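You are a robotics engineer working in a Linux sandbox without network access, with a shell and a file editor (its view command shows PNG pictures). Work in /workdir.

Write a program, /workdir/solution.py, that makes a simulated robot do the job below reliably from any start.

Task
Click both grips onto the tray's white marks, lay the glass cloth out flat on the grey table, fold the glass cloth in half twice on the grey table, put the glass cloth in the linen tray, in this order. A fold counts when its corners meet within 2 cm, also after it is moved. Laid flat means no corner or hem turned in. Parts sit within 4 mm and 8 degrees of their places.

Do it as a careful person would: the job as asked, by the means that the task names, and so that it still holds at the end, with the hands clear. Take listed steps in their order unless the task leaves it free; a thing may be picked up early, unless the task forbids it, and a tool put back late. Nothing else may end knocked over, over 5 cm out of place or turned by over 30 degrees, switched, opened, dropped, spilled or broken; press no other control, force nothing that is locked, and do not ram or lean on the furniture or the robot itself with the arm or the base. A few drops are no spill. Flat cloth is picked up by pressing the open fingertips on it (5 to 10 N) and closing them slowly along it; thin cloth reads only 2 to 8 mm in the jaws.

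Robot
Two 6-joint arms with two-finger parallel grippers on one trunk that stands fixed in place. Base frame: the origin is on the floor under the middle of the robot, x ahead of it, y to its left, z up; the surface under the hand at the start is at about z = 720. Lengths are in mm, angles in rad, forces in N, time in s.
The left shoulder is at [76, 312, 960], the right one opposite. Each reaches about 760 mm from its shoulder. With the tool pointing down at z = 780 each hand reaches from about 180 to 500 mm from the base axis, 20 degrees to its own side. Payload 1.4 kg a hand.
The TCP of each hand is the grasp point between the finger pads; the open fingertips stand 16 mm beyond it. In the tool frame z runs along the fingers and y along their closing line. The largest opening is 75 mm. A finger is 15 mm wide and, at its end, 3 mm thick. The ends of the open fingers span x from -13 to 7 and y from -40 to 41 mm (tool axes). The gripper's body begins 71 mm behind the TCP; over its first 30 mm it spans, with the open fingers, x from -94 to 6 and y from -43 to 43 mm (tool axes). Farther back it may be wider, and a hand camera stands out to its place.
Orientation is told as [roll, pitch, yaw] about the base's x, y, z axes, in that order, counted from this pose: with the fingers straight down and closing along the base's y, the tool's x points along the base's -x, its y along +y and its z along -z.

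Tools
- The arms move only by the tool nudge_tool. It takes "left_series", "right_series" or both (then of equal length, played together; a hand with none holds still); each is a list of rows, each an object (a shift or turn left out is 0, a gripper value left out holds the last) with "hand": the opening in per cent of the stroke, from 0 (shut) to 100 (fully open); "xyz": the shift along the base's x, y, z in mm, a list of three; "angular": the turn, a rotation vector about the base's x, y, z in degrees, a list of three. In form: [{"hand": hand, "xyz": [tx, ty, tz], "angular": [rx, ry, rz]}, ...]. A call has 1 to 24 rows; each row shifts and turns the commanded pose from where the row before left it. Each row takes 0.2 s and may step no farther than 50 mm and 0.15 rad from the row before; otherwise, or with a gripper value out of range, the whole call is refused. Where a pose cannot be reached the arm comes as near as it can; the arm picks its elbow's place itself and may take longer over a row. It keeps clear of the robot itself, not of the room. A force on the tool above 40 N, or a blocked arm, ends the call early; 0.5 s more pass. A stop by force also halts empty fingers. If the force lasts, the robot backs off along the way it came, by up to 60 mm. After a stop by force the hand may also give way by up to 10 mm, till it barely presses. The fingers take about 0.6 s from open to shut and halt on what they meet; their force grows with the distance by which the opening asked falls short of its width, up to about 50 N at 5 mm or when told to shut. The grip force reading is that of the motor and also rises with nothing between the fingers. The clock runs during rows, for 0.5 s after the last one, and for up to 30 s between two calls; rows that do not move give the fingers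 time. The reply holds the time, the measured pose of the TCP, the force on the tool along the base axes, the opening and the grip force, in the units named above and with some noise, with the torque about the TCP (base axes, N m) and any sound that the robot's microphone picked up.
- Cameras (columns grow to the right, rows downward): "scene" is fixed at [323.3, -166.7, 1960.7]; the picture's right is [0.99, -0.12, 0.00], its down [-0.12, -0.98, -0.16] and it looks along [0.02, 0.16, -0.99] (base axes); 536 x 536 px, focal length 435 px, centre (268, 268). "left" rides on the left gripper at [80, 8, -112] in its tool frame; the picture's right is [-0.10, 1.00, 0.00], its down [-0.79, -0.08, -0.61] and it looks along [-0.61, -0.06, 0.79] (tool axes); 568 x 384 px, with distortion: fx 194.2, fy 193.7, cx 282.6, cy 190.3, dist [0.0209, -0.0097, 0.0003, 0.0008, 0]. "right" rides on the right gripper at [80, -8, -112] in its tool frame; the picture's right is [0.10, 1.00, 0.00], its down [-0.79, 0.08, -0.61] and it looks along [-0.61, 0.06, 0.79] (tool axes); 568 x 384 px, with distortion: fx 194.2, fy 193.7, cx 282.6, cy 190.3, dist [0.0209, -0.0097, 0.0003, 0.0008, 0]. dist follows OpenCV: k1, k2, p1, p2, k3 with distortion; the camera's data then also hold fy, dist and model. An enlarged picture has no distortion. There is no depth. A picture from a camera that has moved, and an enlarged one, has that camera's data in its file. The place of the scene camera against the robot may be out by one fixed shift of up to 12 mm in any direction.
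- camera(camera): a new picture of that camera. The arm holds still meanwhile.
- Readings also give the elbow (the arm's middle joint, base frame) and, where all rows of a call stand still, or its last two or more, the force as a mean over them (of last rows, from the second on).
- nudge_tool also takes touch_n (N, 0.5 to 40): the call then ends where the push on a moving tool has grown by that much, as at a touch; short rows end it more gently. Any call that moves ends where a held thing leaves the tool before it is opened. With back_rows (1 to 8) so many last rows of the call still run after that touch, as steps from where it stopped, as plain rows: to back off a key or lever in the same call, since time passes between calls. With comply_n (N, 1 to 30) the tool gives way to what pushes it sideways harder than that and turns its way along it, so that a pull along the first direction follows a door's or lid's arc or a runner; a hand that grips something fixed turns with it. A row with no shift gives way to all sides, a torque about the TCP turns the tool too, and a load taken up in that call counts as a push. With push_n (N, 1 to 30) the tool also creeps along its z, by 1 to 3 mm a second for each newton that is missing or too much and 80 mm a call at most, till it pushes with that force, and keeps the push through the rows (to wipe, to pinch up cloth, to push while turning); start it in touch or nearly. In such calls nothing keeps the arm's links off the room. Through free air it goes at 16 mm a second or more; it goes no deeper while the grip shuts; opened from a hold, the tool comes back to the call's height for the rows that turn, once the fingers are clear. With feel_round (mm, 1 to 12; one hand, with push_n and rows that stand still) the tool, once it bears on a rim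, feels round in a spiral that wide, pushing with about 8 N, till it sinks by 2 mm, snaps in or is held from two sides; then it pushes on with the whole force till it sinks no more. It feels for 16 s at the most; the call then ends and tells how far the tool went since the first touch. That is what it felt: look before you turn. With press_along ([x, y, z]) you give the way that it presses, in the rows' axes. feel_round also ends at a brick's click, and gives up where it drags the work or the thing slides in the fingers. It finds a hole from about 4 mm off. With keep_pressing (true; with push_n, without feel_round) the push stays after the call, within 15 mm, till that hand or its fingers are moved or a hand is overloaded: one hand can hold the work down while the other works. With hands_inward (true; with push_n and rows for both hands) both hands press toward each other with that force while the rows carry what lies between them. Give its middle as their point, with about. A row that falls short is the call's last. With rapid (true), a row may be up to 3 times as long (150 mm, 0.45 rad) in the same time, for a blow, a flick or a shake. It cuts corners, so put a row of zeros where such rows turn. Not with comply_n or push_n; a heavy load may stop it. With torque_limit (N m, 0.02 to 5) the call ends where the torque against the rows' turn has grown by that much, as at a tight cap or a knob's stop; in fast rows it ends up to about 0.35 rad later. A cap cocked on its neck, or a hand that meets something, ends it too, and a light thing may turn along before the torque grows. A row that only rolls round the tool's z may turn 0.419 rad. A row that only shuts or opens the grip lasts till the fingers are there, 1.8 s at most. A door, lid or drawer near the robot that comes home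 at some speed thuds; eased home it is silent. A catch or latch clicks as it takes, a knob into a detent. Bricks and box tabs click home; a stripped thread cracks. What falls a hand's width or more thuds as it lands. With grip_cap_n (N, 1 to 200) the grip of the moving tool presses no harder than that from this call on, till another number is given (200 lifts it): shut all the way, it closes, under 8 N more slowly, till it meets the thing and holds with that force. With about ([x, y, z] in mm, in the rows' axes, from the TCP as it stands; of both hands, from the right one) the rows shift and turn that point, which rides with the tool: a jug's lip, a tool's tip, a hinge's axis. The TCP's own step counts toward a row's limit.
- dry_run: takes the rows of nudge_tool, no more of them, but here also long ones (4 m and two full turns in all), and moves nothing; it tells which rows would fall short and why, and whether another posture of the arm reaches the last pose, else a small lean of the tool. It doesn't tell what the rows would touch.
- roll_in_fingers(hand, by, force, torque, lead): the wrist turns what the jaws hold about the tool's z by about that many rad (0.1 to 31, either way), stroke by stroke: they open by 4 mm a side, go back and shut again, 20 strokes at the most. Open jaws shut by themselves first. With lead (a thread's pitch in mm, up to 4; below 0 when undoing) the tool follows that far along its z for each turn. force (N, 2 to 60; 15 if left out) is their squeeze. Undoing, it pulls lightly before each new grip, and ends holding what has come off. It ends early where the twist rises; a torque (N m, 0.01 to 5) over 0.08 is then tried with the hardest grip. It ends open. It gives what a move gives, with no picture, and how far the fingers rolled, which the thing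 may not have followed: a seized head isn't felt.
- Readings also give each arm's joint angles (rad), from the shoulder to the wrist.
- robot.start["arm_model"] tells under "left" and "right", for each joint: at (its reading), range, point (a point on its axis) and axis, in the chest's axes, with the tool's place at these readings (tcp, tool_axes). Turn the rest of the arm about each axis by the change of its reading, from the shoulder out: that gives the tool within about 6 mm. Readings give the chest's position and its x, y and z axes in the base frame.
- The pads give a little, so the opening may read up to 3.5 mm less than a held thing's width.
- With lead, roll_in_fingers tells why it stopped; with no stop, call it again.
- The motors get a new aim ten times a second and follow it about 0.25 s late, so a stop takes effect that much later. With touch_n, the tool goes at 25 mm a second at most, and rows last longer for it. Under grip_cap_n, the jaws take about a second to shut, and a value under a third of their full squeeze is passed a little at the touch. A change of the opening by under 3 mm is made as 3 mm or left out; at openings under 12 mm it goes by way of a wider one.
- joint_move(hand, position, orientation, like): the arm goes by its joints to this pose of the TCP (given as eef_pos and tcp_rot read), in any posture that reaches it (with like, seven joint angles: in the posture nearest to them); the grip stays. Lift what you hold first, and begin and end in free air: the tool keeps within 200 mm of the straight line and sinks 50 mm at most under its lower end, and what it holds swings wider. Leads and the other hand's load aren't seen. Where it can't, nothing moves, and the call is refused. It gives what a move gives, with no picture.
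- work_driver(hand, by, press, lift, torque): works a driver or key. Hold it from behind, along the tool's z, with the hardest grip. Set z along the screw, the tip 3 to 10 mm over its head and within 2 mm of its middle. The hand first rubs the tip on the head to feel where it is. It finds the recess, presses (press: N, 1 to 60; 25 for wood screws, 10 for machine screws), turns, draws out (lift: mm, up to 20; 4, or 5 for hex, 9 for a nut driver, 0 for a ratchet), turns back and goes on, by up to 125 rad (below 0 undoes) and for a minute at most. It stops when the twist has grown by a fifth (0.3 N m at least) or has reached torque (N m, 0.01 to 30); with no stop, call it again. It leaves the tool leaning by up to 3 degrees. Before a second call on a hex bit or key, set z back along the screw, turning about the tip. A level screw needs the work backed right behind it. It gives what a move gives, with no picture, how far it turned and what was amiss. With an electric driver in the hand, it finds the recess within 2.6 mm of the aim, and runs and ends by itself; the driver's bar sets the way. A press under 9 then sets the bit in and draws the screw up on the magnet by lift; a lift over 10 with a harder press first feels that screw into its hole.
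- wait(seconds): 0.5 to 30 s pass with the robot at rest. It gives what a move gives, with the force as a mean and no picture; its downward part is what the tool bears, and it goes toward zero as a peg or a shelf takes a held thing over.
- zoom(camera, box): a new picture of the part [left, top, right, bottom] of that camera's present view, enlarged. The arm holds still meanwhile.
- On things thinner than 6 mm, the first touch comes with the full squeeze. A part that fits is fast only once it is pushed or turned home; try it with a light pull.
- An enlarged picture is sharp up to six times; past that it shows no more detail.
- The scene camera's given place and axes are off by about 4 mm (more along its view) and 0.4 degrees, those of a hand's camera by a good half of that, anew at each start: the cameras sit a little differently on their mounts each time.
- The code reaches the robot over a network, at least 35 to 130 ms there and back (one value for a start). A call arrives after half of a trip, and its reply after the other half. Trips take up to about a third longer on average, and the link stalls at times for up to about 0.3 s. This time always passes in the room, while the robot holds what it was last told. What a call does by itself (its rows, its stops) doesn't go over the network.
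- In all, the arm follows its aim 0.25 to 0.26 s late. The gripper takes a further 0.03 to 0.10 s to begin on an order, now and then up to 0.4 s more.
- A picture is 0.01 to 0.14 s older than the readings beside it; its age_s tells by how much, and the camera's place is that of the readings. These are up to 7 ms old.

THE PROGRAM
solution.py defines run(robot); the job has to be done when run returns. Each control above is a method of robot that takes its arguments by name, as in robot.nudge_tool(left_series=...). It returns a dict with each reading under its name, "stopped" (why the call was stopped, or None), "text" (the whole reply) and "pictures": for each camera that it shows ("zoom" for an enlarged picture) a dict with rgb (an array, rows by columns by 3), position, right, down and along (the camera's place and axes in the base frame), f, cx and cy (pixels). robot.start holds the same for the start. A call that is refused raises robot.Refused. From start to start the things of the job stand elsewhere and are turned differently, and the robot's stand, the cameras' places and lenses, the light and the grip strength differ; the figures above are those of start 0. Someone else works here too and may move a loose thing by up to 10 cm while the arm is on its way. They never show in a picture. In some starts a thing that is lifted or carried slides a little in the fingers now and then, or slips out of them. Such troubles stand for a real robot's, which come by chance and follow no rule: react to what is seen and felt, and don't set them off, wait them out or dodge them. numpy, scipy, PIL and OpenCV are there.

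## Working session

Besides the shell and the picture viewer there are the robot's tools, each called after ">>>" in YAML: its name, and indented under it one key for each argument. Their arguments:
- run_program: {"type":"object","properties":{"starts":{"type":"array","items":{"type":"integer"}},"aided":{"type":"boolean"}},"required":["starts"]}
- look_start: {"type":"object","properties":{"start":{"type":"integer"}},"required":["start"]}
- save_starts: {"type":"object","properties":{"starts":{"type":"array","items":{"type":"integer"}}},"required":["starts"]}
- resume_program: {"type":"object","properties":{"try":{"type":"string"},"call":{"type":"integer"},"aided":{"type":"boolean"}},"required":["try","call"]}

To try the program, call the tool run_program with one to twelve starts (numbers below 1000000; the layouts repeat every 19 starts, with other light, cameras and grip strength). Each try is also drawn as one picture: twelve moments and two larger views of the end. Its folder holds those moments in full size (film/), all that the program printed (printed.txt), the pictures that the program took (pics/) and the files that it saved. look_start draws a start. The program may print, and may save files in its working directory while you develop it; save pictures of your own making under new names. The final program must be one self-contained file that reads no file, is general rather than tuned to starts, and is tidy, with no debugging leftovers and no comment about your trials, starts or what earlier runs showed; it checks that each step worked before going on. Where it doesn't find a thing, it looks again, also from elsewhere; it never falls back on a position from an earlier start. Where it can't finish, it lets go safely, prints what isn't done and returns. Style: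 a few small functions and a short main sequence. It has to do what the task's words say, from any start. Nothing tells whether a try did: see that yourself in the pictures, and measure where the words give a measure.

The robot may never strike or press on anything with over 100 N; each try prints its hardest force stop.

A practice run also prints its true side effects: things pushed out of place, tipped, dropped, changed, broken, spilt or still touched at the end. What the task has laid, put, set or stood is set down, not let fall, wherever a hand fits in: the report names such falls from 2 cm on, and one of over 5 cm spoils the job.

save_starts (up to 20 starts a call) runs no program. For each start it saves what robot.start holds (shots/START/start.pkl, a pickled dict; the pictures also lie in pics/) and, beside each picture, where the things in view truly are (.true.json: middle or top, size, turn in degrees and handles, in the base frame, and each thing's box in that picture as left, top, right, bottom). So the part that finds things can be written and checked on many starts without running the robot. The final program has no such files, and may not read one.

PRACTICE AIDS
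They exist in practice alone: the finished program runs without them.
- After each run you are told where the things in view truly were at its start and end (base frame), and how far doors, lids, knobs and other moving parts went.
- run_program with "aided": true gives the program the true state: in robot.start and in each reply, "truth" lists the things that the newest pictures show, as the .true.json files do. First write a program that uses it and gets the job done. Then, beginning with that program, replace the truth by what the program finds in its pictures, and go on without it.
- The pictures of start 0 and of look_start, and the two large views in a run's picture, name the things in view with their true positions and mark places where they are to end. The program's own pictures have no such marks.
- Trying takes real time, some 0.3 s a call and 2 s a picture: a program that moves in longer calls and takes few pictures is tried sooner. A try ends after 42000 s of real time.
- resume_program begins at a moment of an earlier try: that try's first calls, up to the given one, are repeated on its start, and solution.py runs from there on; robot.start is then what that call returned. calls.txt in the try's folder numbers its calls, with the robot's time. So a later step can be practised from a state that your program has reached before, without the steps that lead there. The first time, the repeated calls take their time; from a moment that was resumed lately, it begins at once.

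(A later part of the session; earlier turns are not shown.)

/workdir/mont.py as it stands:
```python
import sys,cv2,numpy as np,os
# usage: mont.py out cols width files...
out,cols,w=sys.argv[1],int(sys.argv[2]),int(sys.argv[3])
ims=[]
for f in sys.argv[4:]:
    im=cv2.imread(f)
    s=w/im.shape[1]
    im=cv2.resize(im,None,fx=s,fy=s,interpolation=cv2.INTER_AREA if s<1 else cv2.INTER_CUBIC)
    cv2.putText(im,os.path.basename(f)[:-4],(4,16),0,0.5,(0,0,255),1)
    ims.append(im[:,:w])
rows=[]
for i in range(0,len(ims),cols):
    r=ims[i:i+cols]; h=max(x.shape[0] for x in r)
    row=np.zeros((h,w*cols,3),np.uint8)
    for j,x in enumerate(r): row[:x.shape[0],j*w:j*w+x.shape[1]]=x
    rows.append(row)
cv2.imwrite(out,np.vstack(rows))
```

View /workdir/m.png

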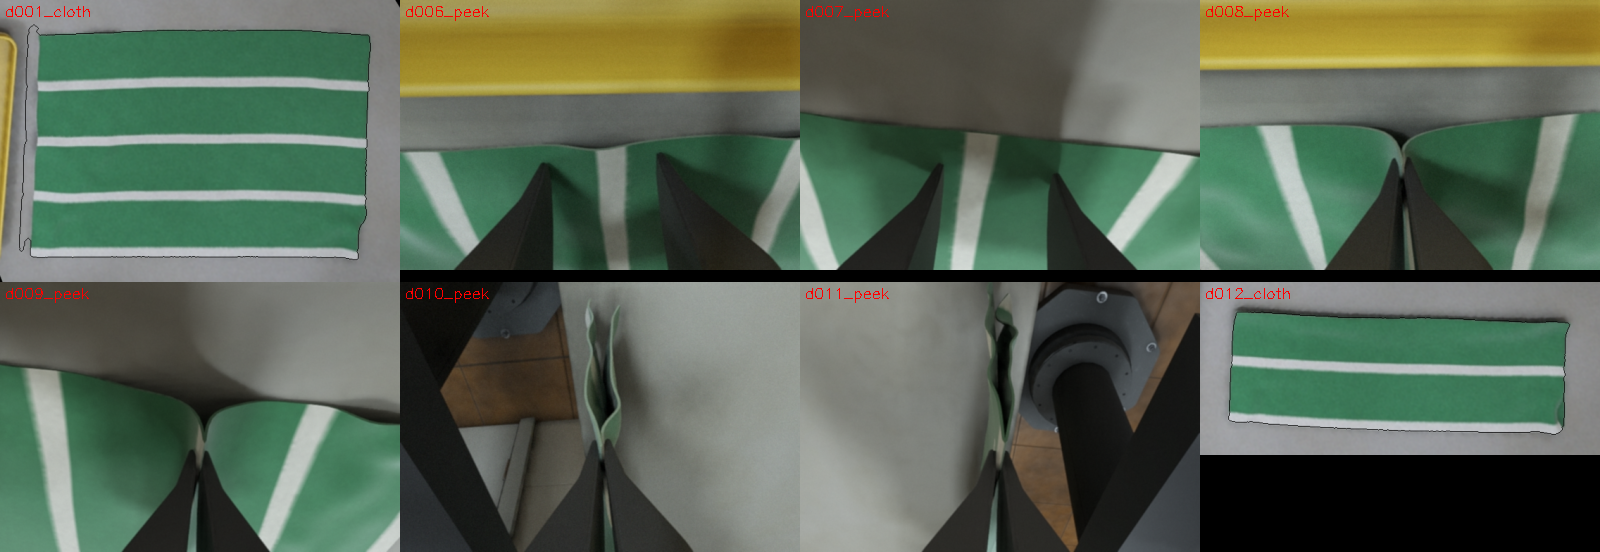

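```bash
cd /workdir && wc -l src/*.py dev/q*.py && cat b.sh x4.py l.sh m2.sh
```

```text
   58 src/0_dev.py
  324 src/1_core.py
  124 src/2_vision.py
  249 src/3_tray.py
  129 src/4_see.py
  287 src/5_cloth.py
   47 src/6_main.py
   89 dev/q1.py
  106 dev/q2.py
  115 dev/q3.py
  106 dev/q4.py
  130 dev/q5.py
   52 dev/q6.py
 1816 total
#!/bin/bash
./mk.sh src/1_core.py src/0_dev.py src/2_vision.py src/3_tray.py src/4_see.py src/5_cloth.py "$@"
#!/usr/bin/env python3
# x4.py devfile TESTS RUN:n [RUN:n ...] : builds with these states (picked by time), prints the calls to resume at
import sys, re, subprocess
dev, tests, *specs = sys.argv[1:]
states = {}
for spec in specs:
    run, n = spec.split(":")
    lines = [l for l in open(f"runs/{run}/log.txt") if l.startswith("STATE")]
    line = lines[int(n) - 1 if int(n) > 0 else int(n)]
    t = float(line.split()[1]); state = eval(line[line.index("["):line.rindex("]") + 1])
    best = None
    for l in open(f"runs/{run}/calls.txt"):
        p = l.split()
        try:
            if float(p[1]) <= t + 0.001 and p[3] == "nudge_tool": best = p
        except (ValueError, IndexError): pass
    states[t] = state
    print(run, "resume at", best[:4])
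open("dev/_v.py", "w").write(open(f"dev/{dev}.py").read() + f"\nSTATES = {states}\nTESTS = {tests}\n" + '''
def run(robot):
    rig = Rig(robot)
    restore(rig, STATES[min(STATES, key=lambda t: abs(t - rig.now["t"]))])
    try:
        TESTS(rig)
    except (Trouble, IndexError, TypeError, StopIteration) as t:
        import traceback; print(traceback.format_exc()[-600:])
        builtins.print("FAILED", repr(t))
        let_go(rig, HANDS)
    print("   box", Cloth(rig).box()); dump(rig)
''')
print(subprocess.run(["./b.sh", "dev/_v.py"], capture_output=True, text=True).stdout.split("\n")[0])
#!/bin/bash
# l.sh [NNN] [excl]: short log of the latest (or given) run(s)
N=${1:-$(ls runs | sort | tail -1 | cut -c1-3)}
for r in runs/${N}_start*; do echo == $r; grep -v "locate\|STATE\|   tray\|holding\|corners\|lengths\|^   close\|^$\|$2XXX" $r/log.txt | sed 's/01,12,23,30,02,13://; s/TRUE cloth/T/; s/ {}//; s/np.float64//g; s/  */ /g' | cut -c1-${W:-200}; done
#!/bin/bash
# m2.sh cols width pattern RUN... : montage of the dev pictures of several runs
c=$1; w=$2; p=$3; shift 3
python3 mont.py m.png $c $w $(for r in "$@"; do ls runs/${r}_start*/d*.png | grep "$p"; done)
```

```bash
cd /workdir && cat src/1_core.py src/0_dev.py
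```

```text
"""Click two grips onto a tray, spread a glass cloth, fold it twice and lay it in the tray.

All places are in the frame of the scene camera's picture. The hand cameras are matched against what
that picture shows, and a running estimate of the arms' joint errors turns such places into commands.
"""
import copy
from collections import namedtuple
from contextlib import suppress
from itertools import product

import cv2
import numpy as np
from scipy import ndimage
from scipy.spatial import cKDTree
from scipy.spatial.transform import Rotation

np.set_printoptions(precision=1, suppress=True, linewidth=170)  # DEV
HANDS = ("left", "right")
UP = np.array([0.0, 0.0, 1.0])
TOOL_DOWN = np.diag([-1.0, 1.0, -1.0])
TABLE = 720.0
TIP = 16.5  # from the TCP down to where the fingertips touch
STROKE = 75.0
TRUNK = 238.0  # how far ahead an upright wrist has to stay to clear the robot
JOINT_STIFFNESS = np.array([70.0, 70.0, 70.0, 8.7, 8.7, 8.7])  # N m per rad

Pose = namedtuple("Pose", "pos rot")
norm = np.linalg.norm


class Trouble(Exception):
    """A step did not go as planned."""


# ---------------------------------------------------------------- geometry

def unit(vector):
    return np.asarray(vector, float) / (norm(vector) + 1e-12)


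def turn(rotation_vector):
    return cv2.Rodrigues(np.asarray(rotation_vector, float))[0]


def turn_between(start, end):
    return Rotation.from_matrix(end @ start.T).as_rotvec()


def heading(degrees):
    return np.array([np.cos(np.radians(degrees)), np.sin(np.radians(degrees)), 0.0])


def bearing(vector):
    return np.degrees(np.arctan2(vector[1], vector[0]))


def wrap(degrees, period=360.0):
    return (degrees + period / 2) % period - period / 2


def at(place, z):
    return np.array([place[0], place[1], z], float)


def raised(pose, height):
    return Pose(pose.pos + height * UP, pose.rot)


def facing(degrees, lean=0.0):
    """The tool with its camera behind it and its fingers leaning toward a bearing; it closes across that."""
    return turn(np.radians(degrees) * UP) @ turn([0.0, -np.radians(lean), 0.0]) @ TOOL_DOWN


# ---------------------------------------------------------------- the robot

class Arm:
    """Kinematics of one arm."""

    def __init__(self, model, chest):
        self.real = [i for i, axis in enumerate(model["axis"]) if norm(axis) > 0.5]
        self.home = np.array(model["at"])[self.real]
        self.low, self.high = np.array(model["range"])[self.real].T
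        self.points = np.array(model["point"])[self.real] + chest
        self.axes = np.array([unit(model["axis"][i]) for i in self.real])
        self.tool = Pose(np.array(model["tcp"]) + chest, np.array(model["tool_axes"]).T)

    def forward(self, joints):
        """The tool's pose, and its shift and turn per rad of each joint."""
        rot, shift, points, axes = np.eye(3), np.zeros(3), [], []
        for axis, point, angle in zip(self.axes, self.points, joints - self.home):
            points.append(rot @ point + shift)
            axes.append(rot @ axis)
            step = turn(axis * angle)
            shift, rot = shift + rot @ (point - step @ point), rot @ step
        pose = Pose(rot @ self.tool.pos + shift, rot @ self.tool.rot)
        return pose, np.vstack([np.cross(axes, pose.pos - np.array(points)).T, np.array(axes).T])

    def solve(self, pose, margin=0.0):
        """The joint angles that come nearest to a pose, and whether they reach it."""
        low, high = self.low + margin * np.array([1, 1, 5, 1, 1, 1]), self.high - margin
        scale = np.repeat([1.0, 200.0], 3)
        joints = self.home.copy()
        for _ in range(25):
            now, slopes = self.forward(joints)
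            miss, slopes = scale * np.r_[pose.pos - now.pos, turn_between(now.rot, pose.rot)], scale[:, None] * slopes
            if norm(miss) < 0.3:
                return joints, True
            step = np.linalg.solve(slopes.T @ slopes + 30 * np.eye(6), slopes.T @ miss)
            joints = np.clip(joints + step * min(1.0, 0.5 / np.abs(step).max()), low, high)
        return joints, False


class Calibration:
    """A Kalman filter for both arms' joint errors and the scene camera's shift."""

    FIRST = np.radians([0.7, 0.7, 1.0, 2.5, 2.0, 2.5])
    DRIFT = np.radians([0.25, 0.25, 0.35, 0.9, 0.6, 0.6])

    def __init__(self):
        self.state = np.zeros(15)
        self.spread = np.diag(np.r_[self.FIRST, self.FIRST, 9.0, 9.0, 1.5] ** 2)
        self.posture = {}

    @staticmethod
    def effect(hand, slopes):
        blocks = [slopes * (hand == other) for other in HANDS]
        return np.hstack(blocks + [np.eye(6, 3)])

    def error(self, hand, slopes):
        return self.effect(hand, slopes) @ self.state

    def doubt(self, hand, joints, slopes):
        """The covariance of the error at a new posture."""
        share = min(1.0, 0.1 + norm(joints - self.posture.get(hand, joints)))
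        self.posture[hand] = joints
        own = np.arange(6) + 6 * HANDS.index(hand)
        self.spread[own, own] += share * self.DRIFT ** 2
        effect = self.effect(hand, slopes)
        return effect @ self.spread @ effect.T

    def learn(self, hand, slopes, change, before, after):
        gain = self.spread @ self.effect(hand, slopes).T @ np.linalg.inv(before)
        self.state += gain @ change
        self.spread -= gain @ (before - after) @ gain.T


class Rig:
    """The robot with its commanded poses, its latest readings and its calibration."""

    def __init__(self, robot):
        self.robot, self.now = robot, robot.start
        if "left_eef_pos" not in self.now:  # DEV
            self.now = robot.wait(seconds=0.5)  # DEV
        if "scene" not in robot.start["pictures"]:  # DEV
            robot.start["pictures"]["scene"] = robot.camera(camera="scene")["pictures"]["scene"]  # DEV
        self.scene = View(robot.start["pictures"]["scene"])
        self.arms = {h: Arm(robot.start["arm_model"][h], np.array(self.now["chest position"])) for h in HANDS}
        self.aim = {h: self.read(h) for h in HANDS}
        self.trim = {h: np.zeros(6) for h in HANDS}  # what the joints' sag and friction take from a command just now
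        self.jolted = set()  # hands whose command is not known well since a stop
        self.clicks = 0
        self.calibration = Calibration()

    def read(self, hand):
        rot = Rotation.from_euler("xyz", self.now[hand + "_tcp_rot"]).as_matrix() @ TOOL_DOWN
        return Pose(np.array(self.now[hand + "_eef_pos"]), rot)

    def joints(self, hand):
        return np.array(self.now[hand + "_joint angles"])[self.arms[hand].real]

    def width(self, hand):
        return self.now[hand + "_grip_width"]

    def error(self, hand, joints):
        return self.calibration.error(hand, self.arms[hand].forward(joints)[1])

    def pose(self, hand):
        """Where the tool truly is, as far as is known."""
        read, error = self.read(hand), self.error(hand, self.joints(hand))
        return Pose(read.pos + error[:3], turn(error[3:]) @ read.rot)

    def command(self, hand, pose, load=(0.0, 0.0, 0.0)):
        """The command that brings the tool truly to a pose, also where a load (N) acts on its fingertips."""
        arm = self.arms[hand]
        slopes = arm.forward(arm.solve(pose)[0])[1]
        torques = slopes.T @ np.r_[load, np.cross(-TIP * UP, load)] / 1000
        change = self.trim[hand] - self.calibration.error(hand, slopes) - slopes @ (torques / JOINT_STIFFNESS)
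        return Pose(pose.pos + change[:3], turn(change[3:]) @ pose.rot)

    def reaches(self, hand, pose, load=(0.0, 0.0, 0.0)):
        goal = self.command(hand, pose, load)
        overhang = 42 * max(0.0, -goal.rot[0, 0]) + 105 * min(goal.rot[0, 2], 0.55)
        return goal.pos[0] - overhang > TRUNK and self.arms[hand].solve(goal, 0.08)[1]

    def play(self, rows, **options):
        """Send rows; a stop, a slip or a row that falls short is trouble."""
        for first in range(0, len(next(iter(rows.values()))), 24):
            self.now = self.robot.nudge_tool(**{h + "_series": r[first:first + 24] for h, r in rows.items()}, **options)
            notes(self.now)  # DEV
            self.clicks += any(line.startswith("heard") and ("snap" in line or "click" in line) for line in self.now["text"].splitlines())
            if self.now["stopped"] or "out of reach" in self.now["text"]:
                self.aim.update({h: self.read(h) for h in rows})
                self.jolted.update(rows)
                raise Trouble(self.now["stopped"] or "a place is out of reach")

    def steer(self, paths, step=30.0, openings=(), **options):
        """Play paths of commanded poses, at most step mm a row, with an opening of the jaws for each pose if given."""
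        rows = {h: [] for h in paths}
        for index, goals in enumerate(zip(*paths.values())):
            legs = {h: (goal.pos - self.aim[h].pos, turn_between(self.aim[h].rot, goal.rot)) for h, goal in zip(paths, goals)}
            count = int(max(max(norm(shift) / step, norm(spin) / min(0.14, 0.006 * step)) for shift, spin in legs.values())) + 1
            jaws = {"hand": 100 * openings[index] / STROKE} if len(openings) else {}
            for hand, (shift, spin) in legs.items():
                rows[hand] += [{"xyz": (shift / count).tolist(), "angular": np.degrees(spin / count).tolist(), **jaws}] * count
            self.aim.update(zip(paths, goals))
        self.play(rows, **options)

    def move(self, paths, step=30.0, load=(0.0, 0.0, 0.0), **options):
        """Move hands together through true poses: one pose or a list of them for each."""
        paths = {h: [path] if isinstance(path, Pose) else path for h, path in paths.items()}
        self.steer({h: [self.command(h, pose, load) for pose in path] for h, path in paths.items()}, step, **options)

    def travel(self, goals):
        """Move hands through free air the way that their joints turn, rising or sinking evenly."""
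        paths = {}
        for hand, goal in goals.items():
            arm, start = self.arms[hand], self.pose(hand)
            self.trim[hand] = np.zeros(6)
            if hand in self.jolted:
                self.jolted.remove(hand)
                self.aim[hand] = self.read(hand)
            first, last = arm.solve(start)[0], arm.solve(goal)[0]
            between = {share: arm.forward(first + share * (last - first))[0] for share in (0.25, 0.5, 0.75)}
            paths[hand] = [Pose(at(pose.pos, start.pos[2] + share * (goal.pos - start.pos)[2]), pose.rot) for share, pose in between.items()] + [goal]
        self.move(paths, step=48)

    def settle(self, goals, within=1.0, tries=4):
        """Go to poses in free air and work off what the soft joints fall short of them."""
        self.move(goals, step=15)
        for _ in range(tries):
            misses = {h: np.r_[goal.pos - self.pose(h).pos, turn_between(self.pose(h).rot, goal.rot)] for h, goal in goals.items()}
            if all(norm(miss[:3]) < within and norm(miss[3:]) < 0.009 * within for miss in misses.values()):
                return
            for hand, miss in misses.items():
                self.trim[hand] += 0.9 * miss
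            self.move(goals)

    def press(self, goals, force):
        """Bear down on what the tools rest on at these poses, without skidding."""
        self.move(goals, step=7, load=force * UP)

    def rests_at(self, hand, goal):
        """Correct the calibration by a tool whose fingertips both rest at a goal's height and slope; gives by how much it was off."""
        joints, pose = self.joints(hand), self.pose(hand)
        slopes = self.arms[hand].forward(joints)[1]
        before = self.calibration.doubt(hand, joints, slopes)
        felt = np.array([np.r_[UP, 0, 0, 0], np.r_[0, 0, 0, np.cross(pose.rot[:, 1], UP)]])
        miss = np.array([goal.pos[2] - pose.pos[2], goal.rot[2, 1] - pose.rot[2, 1]])
        gain = before @ felt.T @ np.linalg.inv(felt @ before @ felt.T + np.diag([0.4, 0.002]) ** 2)
        self.calibration.learn(hand, slopes, gain @ miss, before, before - gain @ felt @ before)
        return miss

    def unload(self, hands):
        """Take the push off the tools, so that they cannot spring forward."""
        with suppress(Trouble):
            self.steer({h: [raised(self.read(h), 2)] for h in hands}, step=20)

    def jaws(self, hands, *openings, **options):
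        self.play({h: [{"hand": 100 * mm / STROKE} for mm in openings] for h in hands}, **options)

    def look(self, centre, half):
        """An enlarged scene picture of a square on the table."""
        corners = self.scene.pixels([at(centre, TABLE) + 1.2 * half * heading(angle) for angle in range(0, 360, 30)])
        size = self.scene.image.shape[0]
        span = int(min(np.ptp(corners, axis=0).max(), size))
        left, top = np.clip(corners.mean(0) - span / 2, 0, size - span).astype(int).tolist()
        reply = self.robot.zoom(camera="scene", box=[left, top, left + span, top + span])
        self.truth = reply.get("truth")  # DEV
        return View(reply["pictures"]["zoom"])

    def glance(self, hand):
        """A picture of a hand's camera, placed where that camera truly is."""
        reply = self.robot.camera(camera=hand)
        self.truth = reply.get("truth")  # DEV
        return View(reply["pictures"][hand]).moved(self.read(hand).pos, self.error(hand, self.joints(hand)))

    def locate(self, hand, outline, colour, blur=1.0):
        """Correct the calibration by matching a hand's picture to a known outline; gives the corrected picture."""
        view, pose, joints = self.glance(hand), self.pose(hand), self.joints(hand)
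        places, normals = borders(colour(view.image))
        clear = clear_of_fingers(view, pose, self.width(hand), places)
        slopes = self.arms[hand].forward(joints)[1]
        before = self.calibration.doubt(hand, joints, slopes)
        points, tangents = outline(view)
        change, after, fitted = align(places[clear], normals[clear], lambda change: drawn(view.moved(pose.pos, change), points, tangents), before, blur)
        show_fit(self, hand, view.moved(pose.pos, change), points, change, after, fitted, clear.sum(), before)  # DEV
        if fitted < 60 or change @ np.linalg.solve(before, change) > 45:
            raise Trouble("the hand camera does not see things where they were")
        self.calibration.learn(hand, slopes, change, before, after)
        return view.moved(pose.pos, change)



PARKED = {"left": Pose(np.array([170.0, 520.0, 960.0]), facing(30)), "right": Pose(np.array([130.0, -80.0, 1010.0]), facing(75, 25))}


def park(rig, hands=HANDS):
    """Take hands up and out of the scene camera's way."""
    poses = {h: rig.pose(h) for h in hands}
    with suppress(Trouble):
        rig.move({h: Pose(at(pose.pos, max(pose.pos[2], 830)), pose.rot) for h, pose in poses.items()}, step=40)
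    rig.travel({h: PARKED[h] for h in hands})


def let_go(rig, hands):
    """Open hands where they are, and park them."""
    opening = max(40, *(rig.width(h) for h in hands))
    for _ in range(4):
        rig.unload(hands)
        with suppress(Trouble):
            rig.jaws(hands, opening)
        if min(rig.width(h) for h in hands) > opening - 5:
            break
    park(rig, hands)

# DEV-BEGIN
import pickle, time, builtins
LOG = open("log.txt", "a", buffering=1) if __name__ != "__main__" else None
def print(*a, **k):
    builtins.print(*a, **k, file=LOG)
def notes(reply):
    extra = [l for l in reply["text"].split("\n") if not l.startswith(("t:", "left_", "right_", "chest", "left joints allow", "right joints allow", "stops so far"))]
    if extra: print("   note:", reply["t"], [e[:150] for e in extra])

COUNT = [0]
def save(name, image):
    COUNT[0] += 1
    cv2.imwrite(f"d{COUNT[0]:03d}_{name}.png", np.clip(image[:, :, ::-1], 0, 255).astype(np.uint8))

def show_fit(rig, hand, view, points, change, after, fitted, seen, before):
    e = rig.error(hand, rig.joints(hand)); sd = np.sqrt(np.diag(after))
    print(f"   locate#{COUNT[0] + 1}", hand, "chg", change[:3], np.degrees(change[3:]), "err", e[:3], np.degrees(e[3:]), "sd", sd[:3], np.degrees(sd[3:]), "fit", fitted, "/", seen, "chi", round(change @ np.linalg.solve(before, change), 1))
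    im = view.image.copy()
    for q in view.pixels(points)[::3]:
        if 0 <= q[0] < im.shape[1] - 1 and 0 <= q[1] < im.shape[0] - 1: im[int(q[1] + 0.5), int(q[0] + 0.5)] = (255, 0, 0)
    save("loc_" + hand, im)

def show(rig, tag, hands=HANDS):
    for h in hands:
        print(f"{tag} t={rig.now['t']} {h}", rig.pose(h).pos, "lag", rig.read(h).pos - rig.aim[h].pos, np.degrees(turn_between(rig.aim[h].rot, rig.read(h).rot)), "F", np.array(rig.now[h + "_contact_force"]), "w", rig.width(h))

def true_things(rig, name):
    return [x for x in (getattr(rig, "truth", None) or []) if x["name"] == name]

def true_corners(rig):
    for t in true_things(rig, "glass cloth"):
        c = np.array(t["own_corners"])
        print("   TRUE cloth", c.astype(int).tolist(), t["lies_open"], t["top_z"], "01,12,23,30,02,13:", np.array([norm(c[i] - c[j]) for i, j in ((0, 1), (1, 2), (2, 3), (3, 0), (0, 2), (1, 3))]), {k: v for k, v in t.items() if k not in ("name", "centre", "corners", "own_corners", "top_z", "lies_open")})
        return c

def dump(rig):
    print("STATE", rig.now["t"], repr(dict(state=rig.calibration.state.round(5).tolist())))

def true_grips(rig, tag=""):
    trays = [t for t in true_things(rig, "linen tray") if "centre" in t]
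    for g in true_things(rig, "tray grip"):
        if trays and (not tag or g["centre"][2] > 740):
            t = trays[0]; d = np.array(g["centre"]) - t["centre"]
            print("   TRUE grip", tag, "in tray", np.array([d @ heading(t["yaw"] + 90), d @ heading(t["yaw"] + 180)]), g["foot_top_z"], "yaw", wrap(g["yaw"] - t["yaw"], 180), "tilt", g["tilt"], "tray", t["centre"][:2], t["yaw"] + 90)
# DEV-END

# DEV-BEGIN
def restore(rig, state):
    rig.calibration.state = np.array(state); rig.calibration.spread *= 0.15
S17 = [-3e-05, -0.00263, 0.00853, -0.06736, -0.00308, 0.07092, -0.0169, 0.00509, -0.02083, -0.02843, 0.01307, 0.01047, -3.3957, -8.29311, -0.1647]
# DEV-END
# DEV-BEGIN
def peek(rig, hand="left"):
    v = rig.glance(hand); c = true_things(rig, "glass cloth")
    print("   peek", np.array(c[0]["own_corners"]).astype(int).tolist() if c else None)
    save("peek", v.image)
# DEV-END
```

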